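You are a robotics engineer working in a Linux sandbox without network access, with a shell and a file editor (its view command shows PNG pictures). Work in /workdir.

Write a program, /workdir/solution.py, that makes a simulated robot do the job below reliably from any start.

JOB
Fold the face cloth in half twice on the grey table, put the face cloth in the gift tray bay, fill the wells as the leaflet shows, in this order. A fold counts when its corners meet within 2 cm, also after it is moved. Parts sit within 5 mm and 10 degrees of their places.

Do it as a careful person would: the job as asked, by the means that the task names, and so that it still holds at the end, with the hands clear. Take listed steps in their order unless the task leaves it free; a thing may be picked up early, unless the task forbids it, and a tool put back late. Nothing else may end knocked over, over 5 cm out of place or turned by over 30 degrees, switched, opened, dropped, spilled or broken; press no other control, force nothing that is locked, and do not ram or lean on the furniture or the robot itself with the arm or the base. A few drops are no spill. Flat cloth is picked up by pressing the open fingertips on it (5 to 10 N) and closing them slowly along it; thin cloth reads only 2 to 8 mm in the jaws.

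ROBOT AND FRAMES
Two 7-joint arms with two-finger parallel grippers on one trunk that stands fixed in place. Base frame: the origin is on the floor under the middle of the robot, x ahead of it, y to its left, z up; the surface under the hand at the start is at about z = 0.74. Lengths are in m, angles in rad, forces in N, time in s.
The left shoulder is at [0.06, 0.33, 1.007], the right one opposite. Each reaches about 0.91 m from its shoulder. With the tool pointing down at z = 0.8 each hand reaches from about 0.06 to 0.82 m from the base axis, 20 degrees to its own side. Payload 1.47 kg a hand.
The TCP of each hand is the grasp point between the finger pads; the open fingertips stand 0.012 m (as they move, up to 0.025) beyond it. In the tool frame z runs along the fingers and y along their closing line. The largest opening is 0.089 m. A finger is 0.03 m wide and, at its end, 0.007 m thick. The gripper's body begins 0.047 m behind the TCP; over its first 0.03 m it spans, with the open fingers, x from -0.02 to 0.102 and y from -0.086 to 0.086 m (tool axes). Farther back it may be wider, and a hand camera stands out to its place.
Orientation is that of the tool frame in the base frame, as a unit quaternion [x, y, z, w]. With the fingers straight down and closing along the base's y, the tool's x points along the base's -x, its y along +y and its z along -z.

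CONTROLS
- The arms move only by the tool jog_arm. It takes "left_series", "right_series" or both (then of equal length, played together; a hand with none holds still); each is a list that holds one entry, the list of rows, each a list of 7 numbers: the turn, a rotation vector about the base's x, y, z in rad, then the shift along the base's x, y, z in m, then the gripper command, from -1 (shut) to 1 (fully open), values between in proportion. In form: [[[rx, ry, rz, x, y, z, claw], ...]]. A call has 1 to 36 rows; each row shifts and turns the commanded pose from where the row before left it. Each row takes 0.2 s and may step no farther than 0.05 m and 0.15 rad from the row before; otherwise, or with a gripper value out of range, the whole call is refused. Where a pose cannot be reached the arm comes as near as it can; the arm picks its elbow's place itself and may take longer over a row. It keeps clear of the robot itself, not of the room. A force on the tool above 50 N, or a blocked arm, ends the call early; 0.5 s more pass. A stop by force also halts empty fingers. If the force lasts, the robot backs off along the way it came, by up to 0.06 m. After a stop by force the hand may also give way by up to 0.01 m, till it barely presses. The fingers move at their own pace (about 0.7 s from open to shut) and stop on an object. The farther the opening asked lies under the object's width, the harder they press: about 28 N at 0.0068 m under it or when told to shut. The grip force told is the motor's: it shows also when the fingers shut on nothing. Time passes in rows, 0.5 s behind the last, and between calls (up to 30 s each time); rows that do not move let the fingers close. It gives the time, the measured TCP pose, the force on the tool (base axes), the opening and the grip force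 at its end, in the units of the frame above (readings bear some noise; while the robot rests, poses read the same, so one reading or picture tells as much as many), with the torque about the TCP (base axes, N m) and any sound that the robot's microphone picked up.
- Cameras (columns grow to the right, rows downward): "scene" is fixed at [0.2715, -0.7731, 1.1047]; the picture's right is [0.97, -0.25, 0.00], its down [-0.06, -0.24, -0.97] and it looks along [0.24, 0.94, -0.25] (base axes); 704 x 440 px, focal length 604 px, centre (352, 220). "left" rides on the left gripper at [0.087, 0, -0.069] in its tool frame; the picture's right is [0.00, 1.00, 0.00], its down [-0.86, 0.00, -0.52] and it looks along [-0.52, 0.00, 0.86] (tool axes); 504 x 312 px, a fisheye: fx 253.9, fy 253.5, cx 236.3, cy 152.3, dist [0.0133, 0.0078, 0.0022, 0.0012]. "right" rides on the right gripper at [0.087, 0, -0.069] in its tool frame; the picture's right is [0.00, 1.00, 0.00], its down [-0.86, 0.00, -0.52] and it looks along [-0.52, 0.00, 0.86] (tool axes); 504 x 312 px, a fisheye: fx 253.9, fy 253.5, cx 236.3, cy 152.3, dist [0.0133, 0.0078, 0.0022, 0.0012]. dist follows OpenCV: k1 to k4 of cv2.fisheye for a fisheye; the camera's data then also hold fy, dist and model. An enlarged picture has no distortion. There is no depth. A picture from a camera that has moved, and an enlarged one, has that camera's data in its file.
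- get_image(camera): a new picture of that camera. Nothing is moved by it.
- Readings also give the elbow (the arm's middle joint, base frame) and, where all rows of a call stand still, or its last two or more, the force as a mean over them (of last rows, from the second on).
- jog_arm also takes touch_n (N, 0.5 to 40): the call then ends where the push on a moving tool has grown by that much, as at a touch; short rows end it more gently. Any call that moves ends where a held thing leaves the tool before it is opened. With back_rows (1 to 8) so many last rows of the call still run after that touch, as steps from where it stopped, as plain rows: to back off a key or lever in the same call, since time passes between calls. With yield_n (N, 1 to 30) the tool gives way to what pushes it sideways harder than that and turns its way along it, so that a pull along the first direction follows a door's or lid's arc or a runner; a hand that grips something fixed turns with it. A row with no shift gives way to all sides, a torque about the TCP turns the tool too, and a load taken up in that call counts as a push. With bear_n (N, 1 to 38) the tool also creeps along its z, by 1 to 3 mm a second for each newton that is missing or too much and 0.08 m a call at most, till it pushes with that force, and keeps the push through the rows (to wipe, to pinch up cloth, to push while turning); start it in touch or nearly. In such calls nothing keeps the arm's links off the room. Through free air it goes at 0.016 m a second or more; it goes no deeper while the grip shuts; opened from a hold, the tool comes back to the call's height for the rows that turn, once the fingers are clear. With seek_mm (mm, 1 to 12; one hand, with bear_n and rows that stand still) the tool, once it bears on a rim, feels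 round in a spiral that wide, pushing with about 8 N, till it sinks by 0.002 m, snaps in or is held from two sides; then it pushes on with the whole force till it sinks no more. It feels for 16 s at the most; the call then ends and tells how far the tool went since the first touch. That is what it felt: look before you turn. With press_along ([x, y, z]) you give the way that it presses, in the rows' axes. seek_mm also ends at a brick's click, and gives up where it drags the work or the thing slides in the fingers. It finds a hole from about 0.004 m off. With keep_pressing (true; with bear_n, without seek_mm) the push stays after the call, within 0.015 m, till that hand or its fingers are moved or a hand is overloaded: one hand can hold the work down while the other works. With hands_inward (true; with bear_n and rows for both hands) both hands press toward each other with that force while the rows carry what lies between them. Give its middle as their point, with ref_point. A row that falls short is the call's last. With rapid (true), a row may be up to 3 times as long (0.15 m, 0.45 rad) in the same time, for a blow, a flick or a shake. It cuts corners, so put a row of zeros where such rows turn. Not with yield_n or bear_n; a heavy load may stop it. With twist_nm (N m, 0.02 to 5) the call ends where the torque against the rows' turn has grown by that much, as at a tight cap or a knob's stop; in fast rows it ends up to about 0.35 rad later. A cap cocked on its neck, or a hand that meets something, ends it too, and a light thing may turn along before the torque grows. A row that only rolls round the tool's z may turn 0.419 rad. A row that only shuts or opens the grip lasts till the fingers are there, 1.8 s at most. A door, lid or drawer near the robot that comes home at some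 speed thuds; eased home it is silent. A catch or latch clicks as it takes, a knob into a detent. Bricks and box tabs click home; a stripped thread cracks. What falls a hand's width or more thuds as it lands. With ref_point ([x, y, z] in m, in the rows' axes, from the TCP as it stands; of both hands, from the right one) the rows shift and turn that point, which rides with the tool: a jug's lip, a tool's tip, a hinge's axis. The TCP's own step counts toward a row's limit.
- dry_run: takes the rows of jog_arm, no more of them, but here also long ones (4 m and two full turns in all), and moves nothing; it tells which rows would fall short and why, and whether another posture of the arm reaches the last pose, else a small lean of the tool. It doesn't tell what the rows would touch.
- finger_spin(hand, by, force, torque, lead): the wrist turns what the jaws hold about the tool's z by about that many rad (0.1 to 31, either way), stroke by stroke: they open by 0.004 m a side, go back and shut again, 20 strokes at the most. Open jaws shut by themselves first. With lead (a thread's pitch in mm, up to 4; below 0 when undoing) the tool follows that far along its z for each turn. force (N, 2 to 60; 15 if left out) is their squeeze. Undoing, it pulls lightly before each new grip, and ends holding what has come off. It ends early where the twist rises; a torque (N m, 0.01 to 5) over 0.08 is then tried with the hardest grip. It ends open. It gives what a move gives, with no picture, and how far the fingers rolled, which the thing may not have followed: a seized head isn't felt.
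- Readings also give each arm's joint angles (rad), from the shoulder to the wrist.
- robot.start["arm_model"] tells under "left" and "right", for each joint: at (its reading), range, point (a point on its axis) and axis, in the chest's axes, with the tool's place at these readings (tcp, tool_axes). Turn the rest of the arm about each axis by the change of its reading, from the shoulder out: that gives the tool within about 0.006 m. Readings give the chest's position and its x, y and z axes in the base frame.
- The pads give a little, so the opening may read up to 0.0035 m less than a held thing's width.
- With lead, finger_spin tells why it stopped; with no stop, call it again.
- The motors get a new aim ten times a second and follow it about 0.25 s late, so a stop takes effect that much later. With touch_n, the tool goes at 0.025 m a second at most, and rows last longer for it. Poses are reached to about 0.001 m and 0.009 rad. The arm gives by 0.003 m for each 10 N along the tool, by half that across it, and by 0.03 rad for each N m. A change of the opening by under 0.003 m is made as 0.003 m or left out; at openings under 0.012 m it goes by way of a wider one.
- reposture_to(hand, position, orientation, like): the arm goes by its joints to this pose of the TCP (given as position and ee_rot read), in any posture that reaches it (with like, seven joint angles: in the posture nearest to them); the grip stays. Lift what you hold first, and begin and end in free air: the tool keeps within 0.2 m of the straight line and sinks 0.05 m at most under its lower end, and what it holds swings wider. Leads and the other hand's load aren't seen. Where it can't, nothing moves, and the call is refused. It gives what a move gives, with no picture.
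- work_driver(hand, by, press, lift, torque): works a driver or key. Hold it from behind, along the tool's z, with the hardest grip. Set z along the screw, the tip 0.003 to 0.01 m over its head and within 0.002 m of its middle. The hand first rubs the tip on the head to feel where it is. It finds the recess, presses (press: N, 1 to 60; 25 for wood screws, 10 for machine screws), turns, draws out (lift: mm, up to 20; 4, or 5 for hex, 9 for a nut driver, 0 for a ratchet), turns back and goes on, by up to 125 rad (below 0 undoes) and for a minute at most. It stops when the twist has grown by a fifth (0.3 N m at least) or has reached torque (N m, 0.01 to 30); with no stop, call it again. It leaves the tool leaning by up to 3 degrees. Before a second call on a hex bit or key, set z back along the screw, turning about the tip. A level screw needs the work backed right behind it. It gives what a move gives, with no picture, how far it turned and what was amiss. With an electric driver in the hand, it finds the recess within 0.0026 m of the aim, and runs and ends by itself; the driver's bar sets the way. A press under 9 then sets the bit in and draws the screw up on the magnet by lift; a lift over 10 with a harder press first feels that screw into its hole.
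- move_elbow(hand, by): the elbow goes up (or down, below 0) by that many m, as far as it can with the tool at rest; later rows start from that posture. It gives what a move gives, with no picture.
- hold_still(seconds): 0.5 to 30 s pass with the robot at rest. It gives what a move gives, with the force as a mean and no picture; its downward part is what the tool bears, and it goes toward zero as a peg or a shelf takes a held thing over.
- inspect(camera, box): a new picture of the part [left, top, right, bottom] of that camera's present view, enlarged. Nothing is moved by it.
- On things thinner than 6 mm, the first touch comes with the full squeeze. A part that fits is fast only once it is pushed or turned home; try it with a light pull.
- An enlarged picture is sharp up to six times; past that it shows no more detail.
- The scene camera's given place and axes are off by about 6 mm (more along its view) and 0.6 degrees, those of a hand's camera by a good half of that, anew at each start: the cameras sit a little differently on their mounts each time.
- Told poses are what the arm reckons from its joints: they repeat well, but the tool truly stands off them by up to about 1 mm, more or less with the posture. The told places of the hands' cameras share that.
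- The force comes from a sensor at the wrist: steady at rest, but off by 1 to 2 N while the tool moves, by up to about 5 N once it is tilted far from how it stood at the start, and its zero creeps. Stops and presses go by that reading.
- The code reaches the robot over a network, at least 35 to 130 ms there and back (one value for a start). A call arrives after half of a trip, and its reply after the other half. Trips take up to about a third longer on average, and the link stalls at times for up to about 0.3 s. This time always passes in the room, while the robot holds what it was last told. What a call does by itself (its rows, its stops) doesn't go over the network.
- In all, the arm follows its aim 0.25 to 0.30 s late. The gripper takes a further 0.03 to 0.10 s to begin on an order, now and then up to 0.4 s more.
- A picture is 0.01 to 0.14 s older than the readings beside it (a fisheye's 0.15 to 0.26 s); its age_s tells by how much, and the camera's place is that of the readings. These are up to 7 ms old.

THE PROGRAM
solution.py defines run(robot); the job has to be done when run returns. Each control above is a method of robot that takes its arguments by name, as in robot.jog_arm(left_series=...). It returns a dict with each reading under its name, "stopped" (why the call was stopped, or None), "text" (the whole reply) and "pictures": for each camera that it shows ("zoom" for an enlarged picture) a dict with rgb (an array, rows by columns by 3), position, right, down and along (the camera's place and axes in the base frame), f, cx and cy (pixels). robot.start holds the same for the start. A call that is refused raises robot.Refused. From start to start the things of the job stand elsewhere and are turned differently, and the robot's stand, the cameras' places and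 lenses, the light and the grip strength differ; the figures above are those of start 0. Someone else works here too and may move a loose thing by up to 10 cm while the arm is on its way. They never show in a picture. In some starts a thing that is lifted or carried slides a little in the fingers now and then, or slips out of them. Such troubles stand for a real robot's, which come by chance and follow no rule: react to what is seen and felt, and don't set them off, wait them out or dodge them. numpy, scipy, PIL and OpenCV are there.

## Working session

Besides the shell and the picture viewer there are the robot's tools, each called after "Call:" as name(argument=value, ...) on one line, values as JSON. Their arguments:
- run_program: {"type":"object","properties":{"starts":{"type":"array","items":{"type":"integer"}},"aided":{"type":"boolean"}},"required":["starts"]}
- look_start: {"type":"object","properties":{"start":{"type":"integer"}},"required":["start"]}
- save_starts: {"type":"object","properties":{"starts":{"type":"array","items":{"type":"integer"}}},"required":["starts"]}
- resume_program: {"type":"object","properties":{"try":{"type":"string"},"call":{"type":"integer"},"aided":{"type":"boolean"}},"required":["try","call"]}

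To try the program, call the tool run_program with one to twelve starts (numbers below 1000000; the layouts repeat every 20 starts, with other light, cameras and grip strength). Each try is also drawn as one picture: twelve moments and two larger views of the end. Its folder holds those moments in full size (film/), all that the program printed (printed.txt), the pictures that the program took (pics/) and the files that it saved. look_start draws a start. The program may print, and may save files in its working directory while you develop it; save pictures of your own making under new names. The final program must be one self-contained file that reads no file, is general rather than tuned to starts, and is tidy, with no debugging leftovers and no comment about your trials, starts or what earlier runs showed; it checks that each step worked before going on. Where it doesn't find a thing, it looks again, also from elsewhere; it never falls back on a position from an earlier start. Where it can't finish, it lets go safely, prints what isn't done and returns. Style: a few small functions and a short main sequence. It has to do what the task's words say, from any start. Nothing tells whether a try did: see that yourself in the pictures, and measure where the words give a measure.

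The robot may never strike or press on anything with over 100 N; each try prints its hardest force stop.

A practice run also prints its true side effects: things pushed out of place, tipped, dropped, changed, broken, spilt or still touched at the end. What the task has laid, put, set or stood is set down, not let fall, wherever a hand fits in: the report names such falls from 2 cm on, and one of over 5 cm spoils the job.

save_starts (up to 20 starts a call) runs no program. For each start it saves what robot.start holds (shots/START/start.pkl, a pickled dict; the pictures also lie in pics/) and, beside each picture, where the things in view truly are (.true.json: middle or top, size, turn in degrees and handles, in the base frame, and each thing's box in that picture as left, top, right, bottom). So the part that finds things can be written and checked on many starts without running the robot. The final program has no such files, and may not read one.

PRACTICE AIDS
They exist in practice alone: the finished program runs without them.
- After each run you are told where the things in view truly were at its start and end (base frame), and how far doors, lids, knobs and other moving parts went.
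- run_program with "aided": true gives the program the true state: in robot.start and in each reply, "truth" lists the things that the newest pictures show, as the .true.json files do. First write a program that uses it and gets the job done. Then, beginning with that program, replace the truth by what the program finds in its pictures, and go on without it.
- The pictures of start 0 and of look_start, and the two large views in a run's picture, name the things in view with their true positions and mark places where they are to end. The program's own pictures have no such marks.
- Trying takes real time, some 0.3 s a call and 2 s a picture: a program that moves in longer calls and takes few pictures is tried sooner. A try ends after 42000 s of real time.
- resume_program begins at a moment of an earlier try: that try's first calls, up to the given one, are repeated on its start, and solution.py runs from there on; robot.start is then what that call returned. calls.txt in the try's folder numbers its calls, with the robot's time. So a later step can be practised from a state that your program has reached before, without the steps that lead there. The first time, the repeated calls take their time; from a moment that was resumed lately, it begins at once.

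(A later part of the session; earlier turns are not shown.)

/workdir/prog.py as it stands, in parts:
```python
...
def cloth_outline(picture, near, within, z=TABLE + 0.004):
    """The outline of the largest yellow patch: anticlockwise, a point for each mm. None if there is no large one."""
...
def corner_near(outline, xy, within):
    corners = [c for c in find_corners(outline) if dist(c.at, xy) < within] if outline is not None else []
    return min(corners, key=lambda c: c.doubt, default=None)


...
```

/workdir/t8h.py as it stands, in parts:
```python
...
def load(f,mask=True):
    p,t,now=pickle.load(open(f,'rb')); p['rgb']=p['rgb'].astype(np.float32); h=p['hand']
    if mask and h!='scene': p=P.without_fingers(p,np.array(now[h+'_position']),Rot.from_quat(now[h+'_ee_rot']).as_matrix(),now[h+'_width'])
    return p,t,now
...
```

```bash
cd /workdir && for s in 14 34 54 74 94 181 183 187 190 191 196 198; do echo == $s; grep -v "^   mv\|^   pic" runs/028_start$s/log.txt | cut -c1-210 | grep -v "sight_stray\|settled\|grip\|tip_over\|set_down\|move_aside"; done
```

```text
== 14
33 t=46 cloth folds 0 rag 1 L165 W151 a63 | -131,94,3 -205,33,3 -170,-68,3 -51,40,7 open 0.25 top 80 []
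REPOSTURE 44 right
62 t=93.0 drag  -> [0.4047 0.2733]
65 t=96 cloth folds 0 rag 1 L174 W173 a72 | -310,200,10 -358,109,3 -225,19,3 -187,201,7 open 0.36 top 61 [([0.537, 0.2, 0.749], 90)]
66-190 t=278 tidy_up filled 0 missing []
214 t=316 cloth folds 0 rag 1 L185 W178 a82 | -310,200,10 -358,109,3 -225,19,3 -187,201,7 open 0.36 top 61 []
226 t=334.8 take_corners  -> True
228 t=338.6 hang  -> 0.1659
230 t=346.9 lay_flat  -> None
234 t=352 cloth folds 0 rag 1 L267 W280 a95 | -136,205,3 -92,-69,4 -323,38,14 -404,156,-5 open 0.87 top 30 []
REPOSTURE 235 right
249 t=375.4 take_corners  -> True
251 t=380.5 hang  -> 0.2319
259 t=392.1 first_fold  -> True
263 t=397 cloth folds 1 rag 0 L281 W144 a91 | -247,236,16 -248,-32,9 -225,-43,5 -271,224,3 open 0.50 top 23 []
CAP
== 34
33 t=44 cloth folds 0 rag 1 L175 W155 a63 | -131,94,3 -205,33,3 -170,-68,3 -51,40,7 open 0.25 top 80 []
REPOSTURE 44 right
62 t=85.8 drag  -> [0.411 0.313]
65 t=89 cloth folds 0 rag 1 L152 W186 a75 | -303,239,6 -348,147,3 -215,85,3 -177,222,7 open 0.32 top 64 [([0.466, 0.167, 0.749], 90)]
66-199 t=271 tidy_up filled 0 missing []
223 t=305 cloth folds 0 rag 1 L153 W186 a76 | -303,239,6 -348,147,3 -215,85,3 -177,222,7 open 0.32 top 64 []
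235 t=322.7 take_corners  -> True
237 t=326.5 hang  -> 0.1430
239 t=333.0 lay_flat  -> None
243 t=339 cloth folds 0 rag 0 L273 W126 a8 | -167,4,2 -194,-47,3 -364,-12,17 -96,-29,43 open 0.30 top 43 []
255 t=355.1 take_corners  -> True
257 t=359.6 hang  -> 0.1554
259 t=366.8 lay_flat  -> None
263 t=372 cloth folds 0 rag 1 L266 W167 a87 | -223,5,9 -237,-64,3 -197,210,3 -357,37,20 open 0.50 top 42 []
275 t=388.0 take_corners  -> True
277 t=392.3 hang  -> 0.2274
285 t=404.8 first_fold  -> True
289 t=410 cloth folds 1 rag 0 L277 W142 a84 | -244,-50,3 -256,-41,9 -221,227,9 -213,226,3 open 0.52 top 28 []
CAP
== 54
REPOSTURE 17 right
36 t=50 cloth folds 0 rag 1 L174 W155 a62 | -131,94,3 -205,33,3 -170,-68,3 -51,40,7 open 0.25 top 80 []
REPOSTURE 47 right
65 t=94.5 drag  -> [0.4126 0.3099]
68 t=98 cloth folds 0 rag 1 L185 W175 a81 | -299,237,6 -347,143,3 -238,57,3 -173,225,7 open 0.34 top 61 [([0.545, 0.196, 0.749], 90)]
69-193 t=271 tidy_up filled 0 missing []
217 t=306 cloth folds 0 rag 1 L186 W175 a82 | -299,237,6 -347,143,3 -238,57,3 -173,225,7 open 0.34 top 61 []
229 t=327.3 take_corners  -> True
231 t=331.1 hang  -> 0.1571
233 t=338.7 lay_flat  -> None
237 t=344 cloth folds 0 rag 1 L272 W241 a95 | -133,190,4 -103,-79,3 -284,3,8 -319,148,11 open 0.81 top 39 []
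249 t=359.6 take_corners  -> True
251 t=364.3 hang  -> 0.2272
259 t=374.6 first_fold  -> True
263 t=380 cloth folds 0 rag 0 L276 W145 a87 | -249,216,13 -259,-52,9 -232,-54,3 -274,214,3 open 0.47 top 26 []
275 t=394.1 take_corners  -> True
277 t=398.8 hang  -> 0.2384
279 t=405.4 lay_flat  -> None
283 t=410 cloth folds 0 rag 1 L283 W117 a90 | -318,231,26 -359,-34,23 -341,-39,24 -301,231,18 open 0.39 top 31 []
295 t=426.3 take_corners  -> True
297 t=431.7 hang  -> 0.2480
301 t=437.7 first_fold  -> False
303 t=445.7 lay_flat  -> None
307 t=451 cloth folds 0 rag 1 L274 W163 a89 | -232,238,3 -232,-36,3 -412,12,-1 -285,230,3 open 0.53 top 31 []
319 t=466.5 take_corners  -> True
321 t=471.3 hang  -> 0.2314
CAP
== 74
33 t=46 cloth folds 0 rag 1 L171 W154 a61 | -131,94,3 -205,33,3 -170,-68,3 -51,40,7 open 0.25 top 80 []
REPOSTURE 44 right
62 t=91.8 drag  -> [0.4415 0.3719]
65 t=94 cloth folds 0 rag 1 L188 W160 a71 | -265,294,5 -315,208,3 -219,102,3 -147,281,7 open 0.33 top 61 [([0.55, 0.191, 0.749], 90)]
66-190 t=264 tidy_up filled 0 missing []
214 t=299 cloth folds 0 rag 1 L191 W161 a75 | -265,294,5 -315,208,3 -219,102,3 -147,281,7 open 0.33 top 61 []
226 t=322.7 take_corners  -> True
228 t=327.3 hang  -> 0.1475
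230 t=333.6 lay_flat  -> None
234 t=339 cloth folds 0 rag 1 L268 W221 a91 | -144,175,3 -136,-94,3 -305,25,18 -322,151,15 open 0.75 top 44 []
240 t=350.8 drag  -> [0.4597 0.3007]
243 t=354 cloth folds 0 rag 1 L269 W221 a75 | -147,232,3 -212,-37,3 -333,134,12 -312,263,10 open 0.76 top 43 []
255 t=370.1 take_corners  -> True
257 t=375.4 hang  -> 0.2305
265 t=386.0 first_fold  -> True
269 t=391 cloth folds 1 rag 0 L276 W148 a91 | -256,233,19 -251,-34,9 -225,-45,3 -281,219,3 open 0.52 top 21 []
CAP
== 94
REPOSTURE 17 right
36 t=49 cloth folds 0 rag 1 L174 W156 a61 | -131,94,3 -205,33,3 -170,-68,3 -51,39,7 open 0.25 top 80 []
REPOSTURE 47 right
65 t=93.2 drag  -> [0.4023 0.2732]
68 t=96 cloth folds 0 rag 1 L176 W197 a78 | -314,201,6 -352,103,4 -220,25,3 -188,214,7 open 0.38 top 61 [([0.539, 0.194, 0.749], 90)]
LOST 160 h64 after 3.3 of 30 rows at [-170 -116   51] w0.0 stopped in row 13 (right hand): the held thing left the tool; the comm
   part balm [  8  32 -74] tilt 90
69-214 t=296 tidy_up filled 0 missing []
238 t=330 cloth folds 0 rag 1 L177 W196 a79 | -314,201,6 -352,103,4 -220,25,3 -188,214,7 open 0.38 top 61 []
250 t=345.9 take_corners  -> True
252 t=352.0 hang  -> 0.2410
260 t=363.7 first_fold  -> True
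264 t=369 cloth folds 1 rag 0 L283 W139 a91 | -223,254,3 -217,-22,3 -217,-15,9 -231,256,10 open 0.52 top 18 []
CAP
== 181
33 t=46 cloth folds 0 rag 1 L222 W155 a89 | -133,96,3 -205,33,3 -173,-119,3 -47,83,4 open 0.36 top 57 []
38 t=53 cloth folds 0 rag 1 L222 W155 a89 | -133,96,3 -205,33,3 -173,-119,3 -47,83,4 open 0.36 top 57 []
47 t=71 cloth folds 0 rag 1 L135 W181 a88 | -266,163,3 -247,41,3 -182,114,6 -168,133,3 open 0.25 top 63 []
59 t=90.6 take_corners  -> True
61 t=98.2 hang  -> 0.2174
63 t=104.4 lay_flat  -> None
67 t=111 cloth folds 0 rag 1 L226 W209 a68 | -255,9,3 -246,-44,5 -247,80,4 -389,217,-23 open 0.47 top 46 []
79 t=128.1 take_corners  -> True
81 t=134.8 hang  -> 0.2204
83 t=141.9 lay_flat  -> None
87 t=148 cloth folds 0 rag 1 L275 W216 a94 | -134,-34,3 -301,-7,24 -338,203,9 -159,243,3 open 0.76 top 45 []
99 t=170.7 take_corners  -> True
101 t=175.3 hang  -> 0.2306
109 t=187.4 first_fold  -> True
113 t=194 cloth folds 1 rag 0 L278 W140 a90 | -230,-30,9 -221,-35,3 -224,238,3 -233,238,9 open 0.51 top 19 []
CAP
== 183
33 t=45 cloth folds 0 rag 1 L222 W155 a89 | -133,96,3 -205,33,3 -173,-118,3 -47,83,4 open 0.36 top 57 []
48 t=69 cloth folds 0 rag 1 L222 W155 a89 | -133,96,3 -205,33,3 -173,-118,3 -47,83,4 open 0.36 top 57 []
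57 t=85 cloth folds 0 rag 1 L145 W150 a106 | -235,143,3 -213,97,35 -187,65,3 -196,74,4 open 0.25 top 61 []
63 t=103.4 shake_out  -> [0.5299 0.4956]
66 t=106 cloth folds 0 rag 1 L239 W164 a105 | -244,271,3 -299,253,23 -213,121,3 -186,153,2 open 0.42 top 47 []
72 t=123.1 shake_out  -> [0.5299 0.4956]
75 t=126 cloth folds 0 rag 1 L262 W178 a97 | -232,259,3 -283,265,3 -226,135,3 -124,59,15 open 0.49 top 35 []
81 t=141.8 shake_out  -> [0.5299 0.4956]
84 t=144 cloth folds 0 rag 1 L268 W176 a100 | -232,259,3 -283,265,3 -222,136,3 -116,51,7 open 0.50 top 35 []
90 t=162.9 shake_out  -> [0.5299 0.4956]
93 t=166 cloth folds 0 rag 1 L248 W250 a130 | -263,107,11 -221,60,3 -355,138,4 -190,344,26 open 0.57 top 31 []
98 t=178.6 shake_out  -> [0.5299 0.4956]
101 t=182 cloth folds 0 rag 1 L240 W254 a133 | -271,105,12 -224,61,3 -365,131,3 -201,340,25 open 0.57 top 30 []
107 t=201.1 shake_out  -> [0.5299 0.4956]
110 t=204 cloth folds 0 rag 1 L261 W149 a97 | -249,240,11 -252,302,6 -249,48,3 -180,202,2 open 0.43 top 40 []
116 t=220.3 shake_out  -> [0.5299 0.4956]
119 t=223 cloth folds 0 rag 1 L283 W183 a60 | -227,9,5 -270,192,3 -186,327,23 -200,66,19 open 0.41 top 32 []
125 t=240.5 shake_out  -> [0.5299 0.4956]
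128 t=243 cloth folds 0 rag 1 L199 W204 a124 | -216,100,10 -206,269,25 -247,244,3 -288,154,3 open 0.39 top 44 []
134 t=261.1 shake_out  -> [0.5299 0.4956]
137 t=264 cloth folds 0 rag 1 L236 W178 a117 | -230,82,10 -222,86,3 -335,232,8 -241,268,11 open 0.47 top 34 []
143 t=283.8 shake_out  -> [0.5299 0.4956]
146 t=286 cloth folds 0 rag 1 L282 W208 a119 | -170,5,3 -269,184,4 -188,335,3 -185,140,3 open 0.43 top 32 []
CAP
== 187
33 t=46 cloth folds 0 rag 1 L220 W154 a89 | -133,96,3 -205,33,3 -173,-118,3 -47,83,4 open 0.36 top 57 []
38 t=52 cloth folds 0 rag 1 L220 W154 a89 | -133,96,3 -205,33,3 -173,-118,3 -47,83,4 open 0.36 top 57 []
47 t=69 cloth folds 0 rag 1 L189 W168 a70 | -316,104,3 -226,76,3 -176,86,13 -180,218,5 open 0.28 top 61 []
59 t=90.7 take_corners  -> True
61 t=95.9 hang  -> 0.1938
63 t=102.3 lay_flat  -> None
70 t=110 cloth folds 0 rag 1 L282 W224 a85 | -135,166,3 -172,-106,3 -325,-1,18 -333,188,23 open 0.78 top 41 []
76 t=122.0 drag  -> [0.4451 0.3803]
79 t=125 cloth folds 0 rag 1 L276 W223 a78 | -147,237,3 -214,-33,3 -352,100,9 -332,284,15 open 0.78 top 40 []
91 t=142.6 take_corners  -> True
93 t=147.2 hang  -> 0.2296
101 t=158.6 first_fold  -> True
105 t=166 cloth folds 1 rag 0 L277 W140 a89 | -255,230,16 -261,-38,12 -232,-45,3 -281,227,3 open 0.48 top 25 []
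CAP
== 190
REPOSTURE 17 right
36 t=52 cloth folds 0 rag 1 L223 W156 a89 | -133,96,3 -205,33,3 -173,-118,3 -47,83,4 open 0.36 top 57 [([0.307, 0.151, 0.772], 0)]
61 t=90 cloth folds 0 rag 1 L223 W156 a89 | -133,96,3 -205,33,3 -173,-118,3 -47,83,4 open 0.36 top 57 []
70 t=108 cloth folds 0 rag 1 L195 W180 a74 | -216,159,3 -260,158,4 -297,97,4 -213,139,2 open 0.31 top 51 []
82 t=127.0 take_corners  -> True
84 t=131.8 hang  -> 0.1601
86 t=138.4 lay_flat  -> None
90 t=144 cloth folds 0 rag 1 L257 W181 a64 | -278,199,3 -285,99,2 -298,-59,6 -214,50,10 open 0.41 top 56 []
102 t=160.0 take_corners  -> True
104 t=165.3 hang  -> 0.1990
106 t=172.1 lay_flat  -> None
110 t=178 cloth folds 0 rag 1 L288 W174 a93 | -333,204,3 -288,2,16 -189,-84,17 -323,-30,20 open 0.36 top 35 []
122 t=193.2 take_corners  -> True
124 t=199.8 hang  -> 0.2776
126 t=206.3 lay_flat  -> None
130 t=212 cloth folds 0 rag 1 L305 W113 a99 | -297,246,17 -391,90,18 -311,-42,10 -386,83,2 open 0.29 top 41 []
142 t=226.6 take_corners  -> True
144 t=234.8 hang  -> 0.3254
146 t=241.5 lay_flat  -> None
150 t=247 cloth folds 0 rag 0 L288 W165 a112 | -399,300,-20 -305,110,5 -355,-39,5 -297,101,3 open 0.39 top 28 []
162 t=262.4 take_corners  -> True
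164 t=266.3 hang  -> 0.1634
166 t=274.1 lay_flat  -> None
170 t=280 cloth folds 0 rag 1 L279 W189 a84 | -158,253,7 -296,149,15 -323,-30,3 -283,177,22 open 0.40 top 54 []
176 t=294.6 shake_out  -> [0.4288 0.3461]
179 t=297 cloth folds 0 rag 1 L186 W264 a131 | -128,153,3 -301,88,3 -355,119,12 -193,258,13 open 0.47 top 49 []
CAP
== 191
33 t=46 cloth folds 0 rag 1 L223 W156 a89 | -133,96,3 -205,33,3 -173,-118,3 -47,83,4 open 0.36 top 57 []
48 t=73 cloth folds 0 rag 1 L223 W156 a89 | -133,96,3 -205,33,3 -173,-118,3 -47,83,4 open 0.36 top 57 []
60 t=93 cloth folds 0 rag 1 L226 W169 a82 | -135,95,4 -215,40,3 -176,-120,3 -42,81,4 open 0.41 top 54 []
72 t=111.1 take_corners  -> True
74 t=115.6 hang  -> 0.1392
76 t=123.1 lay_flat  -> None
80 t=130 cloth folds 0 rag 1 L273 W272 a74 | -382,223,2 -118,150,11 -239,-75,3 -268,6,14 open 0.78 top 29 []
92 t=154.7 take_corners  -> True
94 t=158.7 hang  -> 0.2065
96 t=166.0 lay_flat  -> None
100 t=172 cloth folds 0 rag 0 L279 W263 a94 | -119,226,3 -393,193,1 -365,-64,24 -151,-47,3 open 0.92 top 27 []
REPOSTURE 101 right
115 t=194.6 take_corners  -> True
117 t=199.8 hang  -> 0.2411
123 t=208.8 first_fold  -> False
125 t=218.7 lay_flat  -> None
129 t=225 cloth folds 0 rag 0 L279 W276 a82 | -383,239,7 -110,205,4 -149,-70,3 -403,-25,-33 open 0.99 top 8 []
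REPOSTURE 130 right
144 t=252.9 take_corners  -> True
146 t=257.9 hang  -> 0.2334
154 t=269.6 first_fold  -> True
158 t=275 cloth folds 1 rag 0 L282 W141 a90 | -224,242,3 -230,243,10 -236,-27,9 -219,-34,4 open 0.53 top 20 []
CAP
== 196
33 t=46 cloth folds 0 rag 1 L224 W156 a89 | -133,96,3 -205,33,3 -173,-119,3 -47,83,4 open 0.36 top 57 []
   !! 35 right hand out of reach, approached as far as the arm can: row 9 (row 9: the arm would meet the robot's body; short by 0.044 m and 0.017 rad)
REPOSTURE 35 right
51 t=74 cloth folds 0 rag 1 L224 W156 a88 | -133,96,3 -205,33,3 -173,-119,3 -47,83,4 open 0.36 top 57 []
60 t=92 cloth folds 0 rag 1 L143 W128 a97 | at -273,122: -4,5,3 -10,44,5 8,-22,37 6,-27,8 SPREAD 72/75 open 0.19 top 73 []
72 t=109.4 take_corners  -> False
77 t=119 cloth folds 0 rag 1 L159 W145 a88 | -284,137,4 -292,183,5 -270,71,20 -276,104,8 open 0.24 top 70 []
89 t=135.5 take_corners  -> True
91 t=139.5 hang  -> 0.1734
93 t=146.2 lay_flat  -> None
97 t=152 cloth folds 0 rag 0 L269 W194 a85 | -173,221,3 -298,226,3 -296,-42,5 -199,-51,13 open 0.64 top 35 []
109 t=170.6 take_corners  -> True
111 t=176.0 hang  -> 0.2510
119 t=189.0 first_fold  -> True
123 t=196 cloth folds 1 rag 0 L285 W145 a88 | -221,273,8 -207,270,4 -211,-8,8 -227,5,19 open 0.53 top 27 []
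CAP
== 198
33 t=50 cloth folds 0 rag 1 L222 W156 a89 | -133,96,3 -205,33,3 -173,-118,3 -47,83,4 open 0.36 top 57 []
48 t=74 cloth folds 0 rag 1 L223 W156 a89 | -133,96,3 -205,33,3 -173,-118,3 -47,83,4 open 0.36 top 57 []
60 t=94 cloth folds 0 rag 1 L224 W179 a96 | -135,100,3 -205,33,3 -152,-120,3 -35,101,4 open 0.40 top 54 []
66 t=106.1 drag  -> [0.4374 0.4043]
69 t=109 cloth folds 0 rag 1 L233 W186 a105 | -300,189,4 -337,99,3 -210,-24,3 -185,240,6 open 0.47 top 53 []
81 t=126.6 take_corners  -> True
83 t=131.6 hang  -> 0.2376
91 t=143.4 first_fold  -> True
95 t=149 cloth folds 1 rag 0 L283 W139 a92 | -223,260,5 -209,-13,3 -213,-8,9 -231,261,14 open 0.52 top 19 []
CAP
```

```bash
cd /workdir && python tc.py 7 runs/028_start{14,34,54,74,94,187,196}/pic_*.pkl
```

```text
(1320, 1540, 3)
```

View /workdir/v/a.png

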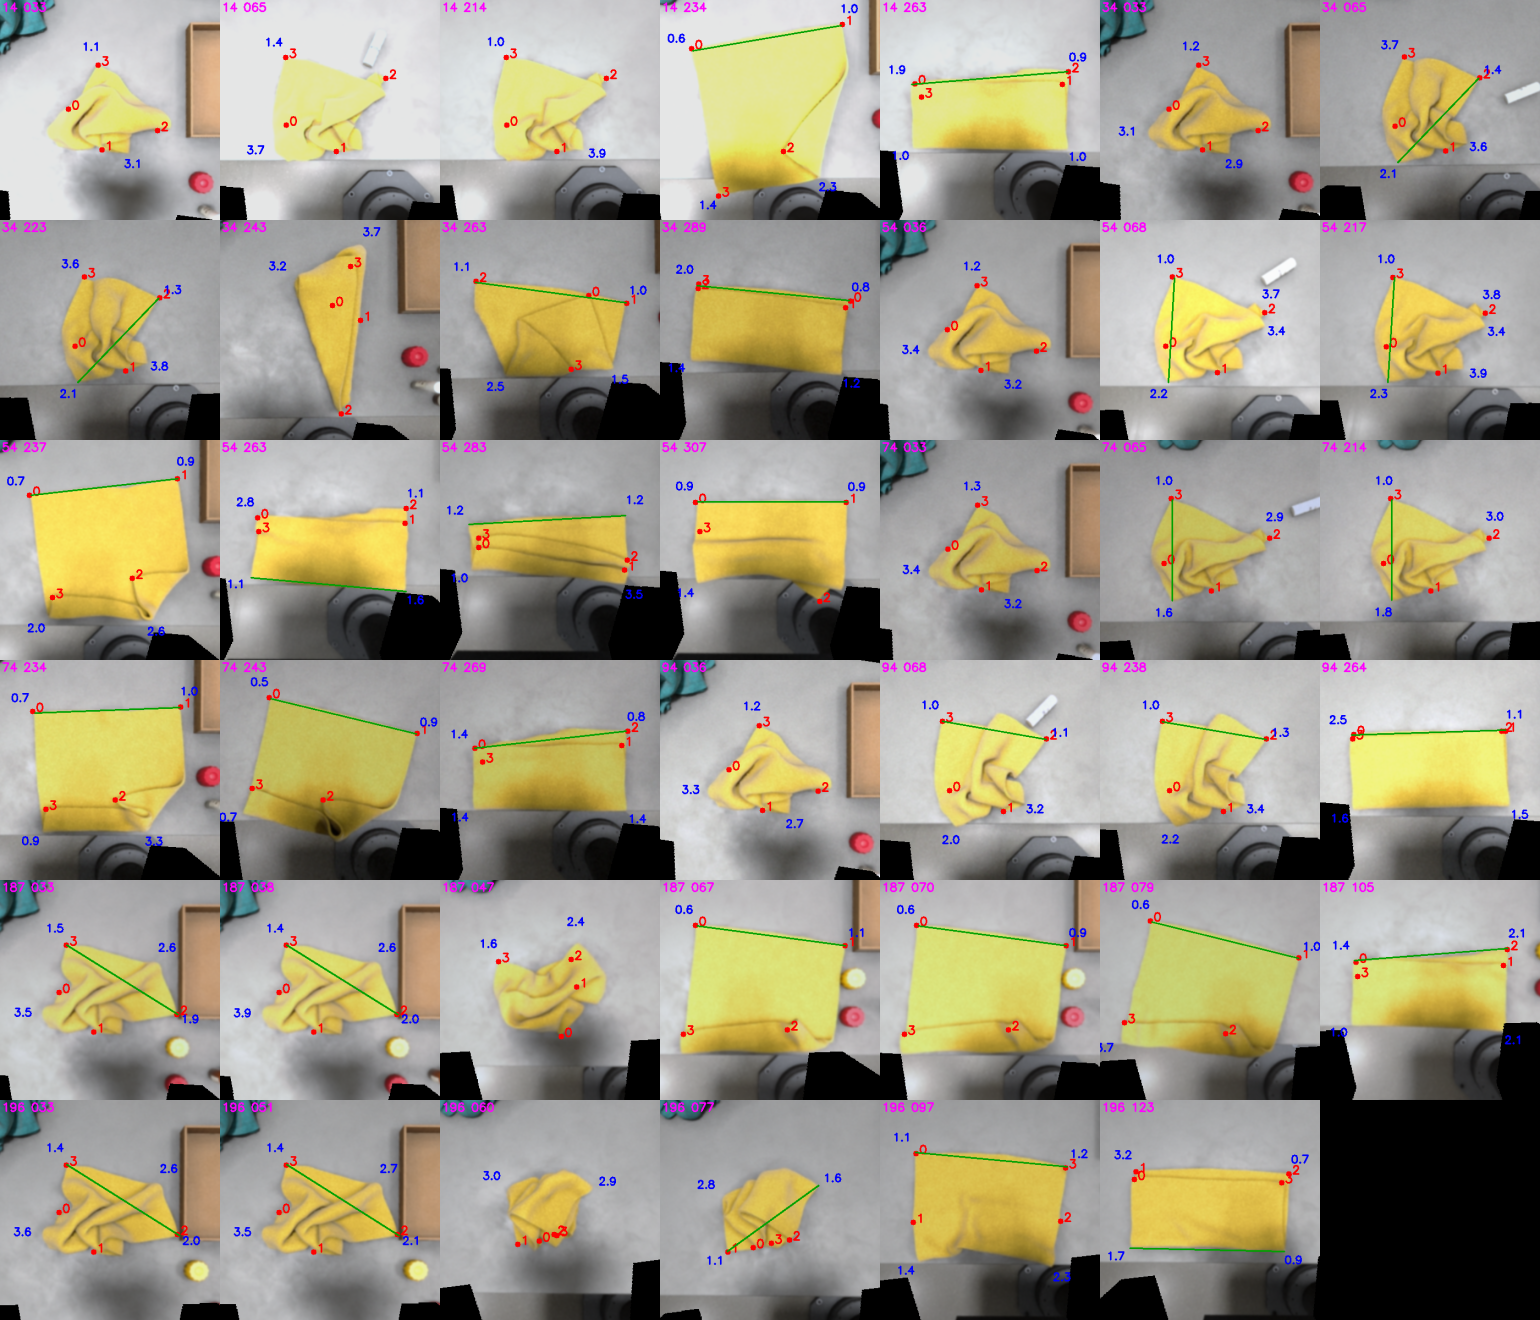

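```bash
cd /workdir && for a in "14 249 263" "74 255 269" "187 91 105" "94 250 264" "191 144 158" "181 99 113" "34 275 289" "196 109 123"; do set -- $a; echo == $1; grep -A30 "^$2 t=" runs/028_start$1/log.txt | cut -c1-200 | head -16; done
```

```text
== 14
249 t=375.4 take_corners  -> True
251 t=380.5 hang  -> 0.2319
259 t=392.1 first_fold  -> True
263 t=397 cloth folds 1 rag 0 L281 W144 a91 | -247,236,16 -248,-32,9 -225,-43,5 -271,224,3 open 0.50 top 23 []
CAP
== 74
255 t=370.1 take_corners  -> True
257 t=375.4 hang  -> 0.2305
265 t=386.0 first_fold  -> True
269 t=391 cloth folds 1 rag 0 L276 W148 a91 | -256,233,19 -251,-34,9 -225,-45,3 -281,219,3 open 0.52 top 21 []
CAP
== 187
91 t=142.6 take_corners  -> True
93 t=147.2 hang  -> 0.2296
101 t=158.6 first_fold  -> True
105 t=166 cloth folds 1 rag 0 L277 W140 a89 | -255,230,16 -261,-38,12 -232,-45,3 -281,227,3 open 0.48 top 25 []
CAP
== 94
250 t=345.9 take_corners  -> True
252 t=352.0 hang  -> 0.2410
260 t=363.7 first_fold  -> True
264 t=369 cloth folds 1 rag 0 L283 W139 a91 | -223,254,3 -217,-22,3 -217,-15,9 -231,256,10 open 0.52 top 18 []
CAP
== 191
144 t=252.9 take_corners  -> True
146 t=257.9 hang  -> 0.2334
154 t=269.6 first_fold  -> True
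158 t=275 cloth folds 1 rag 0 L282 W141 a90 | -224,242,3 -230,243,10 -236,-27,9 -219,-34,4 open 0.53 top 20 []
CAP
== 181
99 t=170.7 take_corners  -> True
101 t=175.3 hang  -> 0.2306
109 t=187.4 first_fold  -> True
113 t=194 cloth folds 1 rag 0 L278 W140 a90 | -230,-30,9 -221,-35,3 -224,238,3 -233,238,9 open 0.51 top 19 []
CAP
== 34
275 t=388.0 take_corners  -> True
277 t=392.3 hang  -> 0.2274
285 t=404.8 first_fold  -> True
289 t=410 cloth folds 1 rag 0 L277 W142 a84 | -244,-50,3 -256,-41,9 -221,227,9 -213,226,3 open 0.52 top 28 []
CAP
== 196
109 t=170.6 take_corners  -> True
111 t=176.0 hang  -> 0.2510
119 t=189.0 first_fold  -> True
123 t=196 cloth folds 1 rag 0 L285 W145 a88 | -221,273,8 -207,270,4 -211,-8,8 -227,5,19 open 0.53 top 27 []
CAP
```

```bash
cd /workdir && cat > t40.py <<'E'
import sys,pickle,glob,numpy as np
import prog as P
for s,ns in((14,range(238,264)),(74,range(244,270)),(187,range(80,106)),(54,range(238,264)),(94,range(239,265)),(191,range(130,159)),(181,range(88,114)),(34,range(264,290)),(196,range(98,124)),(198,range(70,96))):
    print('==',s)
    for n in ns:
        try: p,t,now=pickle.load(open('runs/028_start%d/pic_%03d.pkl'%(s,n),'rb'))
        except FileNotFoundError: continue
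        O=np.array([.709,.161]) if s%20==14 else None
        c=[x for x in t if 'face cloth' in x['name']]
        tb=[x for x in t if x['name']=='grey table']
        if tb: O=np.array(tb[0]['top'][:2])
        if not c or O is None: print(n,'-'); continue
        cc=np.rint((np.array(c[0]['own_corners'])-[*O,.74])*1000).astype(int)
        p['rgb']=p['rgb'].astype(np.float32); xy=p['point'][:2]
        k=P.corner_near(P.cloth_outline(p,xy,.1),xy,.05)
        tips=[np.rint((np.array(now[h+'_position'])+P.Rotation.from_quat(now[h+'_ee_rot']).as_matrix()[:,2]*.0245-[*O,.74])*1000).astype(int) for h in('left','right')]
        print(n,p['hand'],' '.join('%d,%d,%d'%tuple(q) for q in cc),'| seen',None if k is None else np.rint((k.at-O)*1000),'tips',*tips,'w %.1f %.1f'%(now['left_width']*1000,now['right_width']*1000))
E
python t40.py
```

```text
== 14
241 right -136,205,3 -92,-69,4 -323,38,14 -404,156,-5 | seen [-91. -71.] tips [-150  186   55] [-103  -45   62] w 40.4 40.4
246 left -128,198,3 -106,-56,2 -313,29,14 -399,148,3 | seen [-127.  200.] tips [-150  186   55] [-100  -46   10] w 40.4 4.0
255 left -329,209,94 -339,-15,90 -220,-41,4 -265,229,5 | seen [-239.  239.] tips [-330  209   94] [-331   -6   98] w 3.6 4.0
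257 right -329,209,94 -339,-15,90 -220,-41,4 -265,229,5 | seen [-219.  -43.] tips [-330  209   94] [-331   -6   98] w 3.6 4.0
263 left -247,236,16 -248,-32,9 -225,-43,5 -271,224,3 | seen None tips [-326  111  296] [-255 -591  337] w 88.8 17.9
== 74
247 right -147,232,3 -212,-37,3 -333,134,12 -312,263,10 | seen [-213.  -39.] tips [-166  218   55] [-213  -12   62] w 40.1 39.6
252 left -143,223,3 -222,-20,3 -329,121,9 -310,255,10 | seen [-143.  224.] tips [-166  218   55] [-212  -13    8] w 40.1 4.1
261 left -330,208,94 -338,-15,92 -225,-45,3 -278,220,3 | seen [-253.  236.] tips [-331  208   94] [-330   -6   98] w 3.6 4.1
263 right -330,208,94 -338,-15,92 -225,-45,3 -278,220,3 | seen [-225.  -45.] tips [-331  208   94] [-330   -6   98] w 3.6 4.1
269 left -256,233,19 -251,-34,9 -225,-45,3 -281,219,3 | seen None tips [-325  110  298] [-255 -592  337] w 88.3 18.0
== 187
83 right -147,237,3 -214,-33,3 -352,100,9 -332,284,15 | seen [-214.  -36.] tips [-166  223   55] [-215   -9   62] w 40.5 40.5
88 left -142,226,3 -223,-16,3 -348,89,9 -327,276,15 | seen [-142.  227.] tips [-166  223   55] [-214  -10   11] w 40.5 4.1
97 left -329,206,94 -338,-15,90 -236,-45,3 -279,229,3 | seen [-251.  237.] tips [-330  205   94] [-330   -7   98] w 3.7 4.1
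99 right -329,206,94 -338,-15,90 -236,-45,3 -279,229,3 | seen [-234.  -53.] tips [-330  205   94] [-330   -7   98] w 3.7 4.1
105 left -255,230,16 -261,-38,12 -232,-45,3 -281,227,3 | seen None tips [-324  101  297] [-255 -691  337] w 88.4 18.0
== 54
241 right -133,190,4 -103,-79,3 -284,3,8 -319,148,11 | seen None tips [-145  171   55] [-112  -60   63] w 40.4 40.0
246 left -129,186,4 -117,-64,2 -270,-11,8 -314,145,10 | seen [-128.  187.] tips [-145  171   55] [-111  -56    9] w 40.4 4.4
255 left -328,203,93 -338,-15,91 -234,-53,3 -274,218,3 | seen [-247.  225.] tips [-330  203   94] [-331   -7   98] w 3.6 4.4
257 right -328,203,93 -338,-15,91 -234,-53,3 -274,218,3 | seen [-232.  -60.] tips [-330  203   94] [-331   -7   98] w 3.6 4.4
263 left -249,216,13 -259,-52,9 -232,-54,3 -274,214,3 | seen None tips [-325  110  296] [-254 -592  337] w 88.8 18.4
== 94
242 right -314,201,6 -352,103,4 -220,25,3 -188,214,7 | seen [-221.   22.] tips [-204  203   54] [-215   52   62] w 40.0 40.0
247 left -314,201,5 -352,103,4 -229,40,3 -188,214,7 | seen [-187.  217.] tips [-204  203   54] [-215   50    9] w 40.0 4.0
256 left -226,254,3 -216,-22,3 -343,-19,92 -331,218,98 | seen [-226.  254.] tips [-331  217   94] [-332   -7   98] w 4.0 4.0
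258 right -226,254,3 -216,-22,3 -343,-19,92 -331,218,98 | seen [-215.  -23.] tips [-331  217   94] [-332   -7   98] w 4.0 4.0
264 left -223,254,3 -217,-22,3 -217,-15,9 -231,256,10 | seen None tips [-326  110  296] [-255 -592  336] w 88.7 18.0
== 191
136 right -383,239,7 -110,205,4 -149,-70,3 -403,-25,-33 | seen [-150.  -69.] tips [-125  196   53] [-151  -44   62] w 40.4 40.0
141 left -377,232,7 -104,194,4 -159,-51,3 -403,-38,-19 | seen [-105.  198.] tips [-125  196   53] [-151  -44   11] w 40.4 4.3
150 left -226,242,3 -329,210,98 -338,-14,90 -217,-33,3 | seen [-224.  246.] tips [-331  211   95] [-332   -6   98] w 4.0 4.3
152 right -226,242,3 -329,210,98 -338,-14,90 -217,-33,3 | seen [-216.  -32.] tips [-331  211   95] [-332   -6   98] w 4.0 4.3
158 left -224,242,3 -230,243,10 -236,-27,9 -219,-34,4 | seen None tips [-326  107  296] [-255 -641  336] w 88.8 18.4
== 181
91 right -134,-34,3 -301,-7,24 -338,203,9 -159,243,3 | seen [-134.  -34.] tips [-173  228   55] [-143  -10   62] w 40.1 40.1
96 left -148,-20,1 -298,-60,13 -332,197,9 -151,234,3 | seen [-151.  236.] tips [-173  228   55] [-141   -9   10] w 40.1 4.3
105 left -338,-16,89 -219,-37,3 -226,239,3 -327,206,93 | seen [-223.  241.] tips [-329  206   94] [-330   -7   98] w 4.3 4.1
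107 right -338,-16,89 -219,-37,3 -226,239,3 -327,206,93 | seen [-217.  -38.] tips [-329  206   94] [-330   -7   98] w 4.3 4.1
113 left -230,-30,9 -221,-35,3 -224,238,3 -233,238,9 | seen None tips [-327  106  297] [-355 -641  336] w 88.3 18.0
== 34
267 right -223,5,9 -237,-64,3 -197,210,3 -357,37,20 | seen [-236.  -66.] tips [-213  198   54] [-236  -38   63] w 40.0 39.7
272 left -218,-3,9 -247,-48,2 -194,201,3 -355,29,19 | seen [-193.  203.] tips [-213  198   54] [-237  -40   12] w 40.0 4.5
281 left -234,-50,3 -341,-14,88 -330,207,94 -215,227,3 | seen [-215.  229.] tips [-331  207   94] [-333   -5   98] w 3.5 4.5
283 right -234,-50,3 -341,-14,88 -330,207,94 -215,227,3 | seen [-232.  -51.] tips [-331  207   94] [-333   -5   98] w 3.5 4.5
289 left -244,-50,3 -256,-41,9 -221,227,9 -213,226,3 | seen None tips [-326  114  297] [-255 -591  335] w 88.8 18.4
== 196
101 right -173,221,3 -298,226,3 -296,-42,5 -199,-51,13 | seen [-196.  -56.] tips [-185  207   55] [-199  -30   62] w 40.0 40.0
106 left -169,216,3 -295,224,3 -287,-48,8 -212,-38,15 | seen [-169.  218.] tips [-185  207   55] [-199  -30   10] w 40.0 3.2
115 left -331,227,94 -217,267,4 -201,-9,9 -344,-19,103 | seen [-213.  269.] tips [-332  225   94] [-332   -8   98] w 3.5 2.4
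117 right -331,227,94 -217,267,4 -201,-9,9 -344,-19,103 | seen [-198.  -12.] tips [-332  225   94] [-332   -8   98] w 3.5 2.4
123 left -221,273,8 -207,270,4 -211,-8,8 -227,5,19 | seen None tips [-325   95  298] [-204 -741  336] w 88.3 17.5
== 198
73 right -300,189,4 -337,99,3 -210,-24,3 -185,240,6 | seen [-212.  -29.] tips [-196  222   55] [-203    0   62] w 40.0 39.6
78 left -299,189,3 -337,99,3 -217,-13,4 -182,238,5 | seen [-183.  240.] tips [-196  222   55] [-204    0   11] w 40.0 3.7
87 left -228,259,4 -212,-16,3 -343,-20,91 -332,219,96 | seen [-228.  259.] tips [-330  214   94] [-331   -7   97] w 4.8 3.7
89 right -228,259,4 -212,-16,3 -343,-20,91 -332,219,96 | seen [-211.  -16.] tips [-330  214   94] [-331   -7   97] w 4.8 3.7
95 left -223,260,5 -209,-13,3 -213,-8,9 -231,261,14 | seen None tips [-325   98  297] [-255 -742  335] w 88.8 17.7
```

```bash
cd /workdir && cat pp.py; python pp.py 4 380 runs/028_start14/pic_{255,257}.pkl runs/028_start74/pic_{261,263}.pkl runs/028_start187/pic_{097,099}.pkl runs/028_start94/pic_{256,258}.pkl runs/028_start54/pic_{255,257}.pkl runs/028_start34/pic_{281,283}.pkl
```

```text
"""pp.py cols h run/pic_*.pkl -> v/a.png"""
import sys,pickle,numpy as np,cv2
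from PIL import Image
cols,h=int(sys.argv[1]),int(sys.argv[2]); ims=[]
for f in sys.argv[3:]:
    p=pickle.load(open(f,'rb'))[0]; im=np.clip(p['rgb'].astype(np.float32),0,255).astype(np.uint8)
    im=cv2.resize(im,(int(im.shape[1]*h/im.shape[0]),h),interpolation=cv2.INTER_AREA)
    cv2.putText(im,f.split('/')[-2][4:]+' '+f.split('_')[-1][:3],(3,14),0,.5,(255,0,255),1); ims.append(im)
w=max(i.shape[1] for i in ims); rows=(len(ims)+cols-1)//cols
out=np.zeros((rows*h,cols*w,3),np.uint8)
for k,i in enumerate(ims): out[k//cols*h:k//cols*h+h,k%cols*w:k%cols*w+i.shape[1]]=i
Image.fromarray(out).save('v/a.png'); print(out.shape)
(1140, 1520, 3)/workdir/pp.py:6: RuntimeWarning: invalid value encountered in cast
  p=pickle.load(open(f,'rb'))[0]; im=np.clip(p['rgb'].astype(np.float32),0,255).astype(np.uint8)
```

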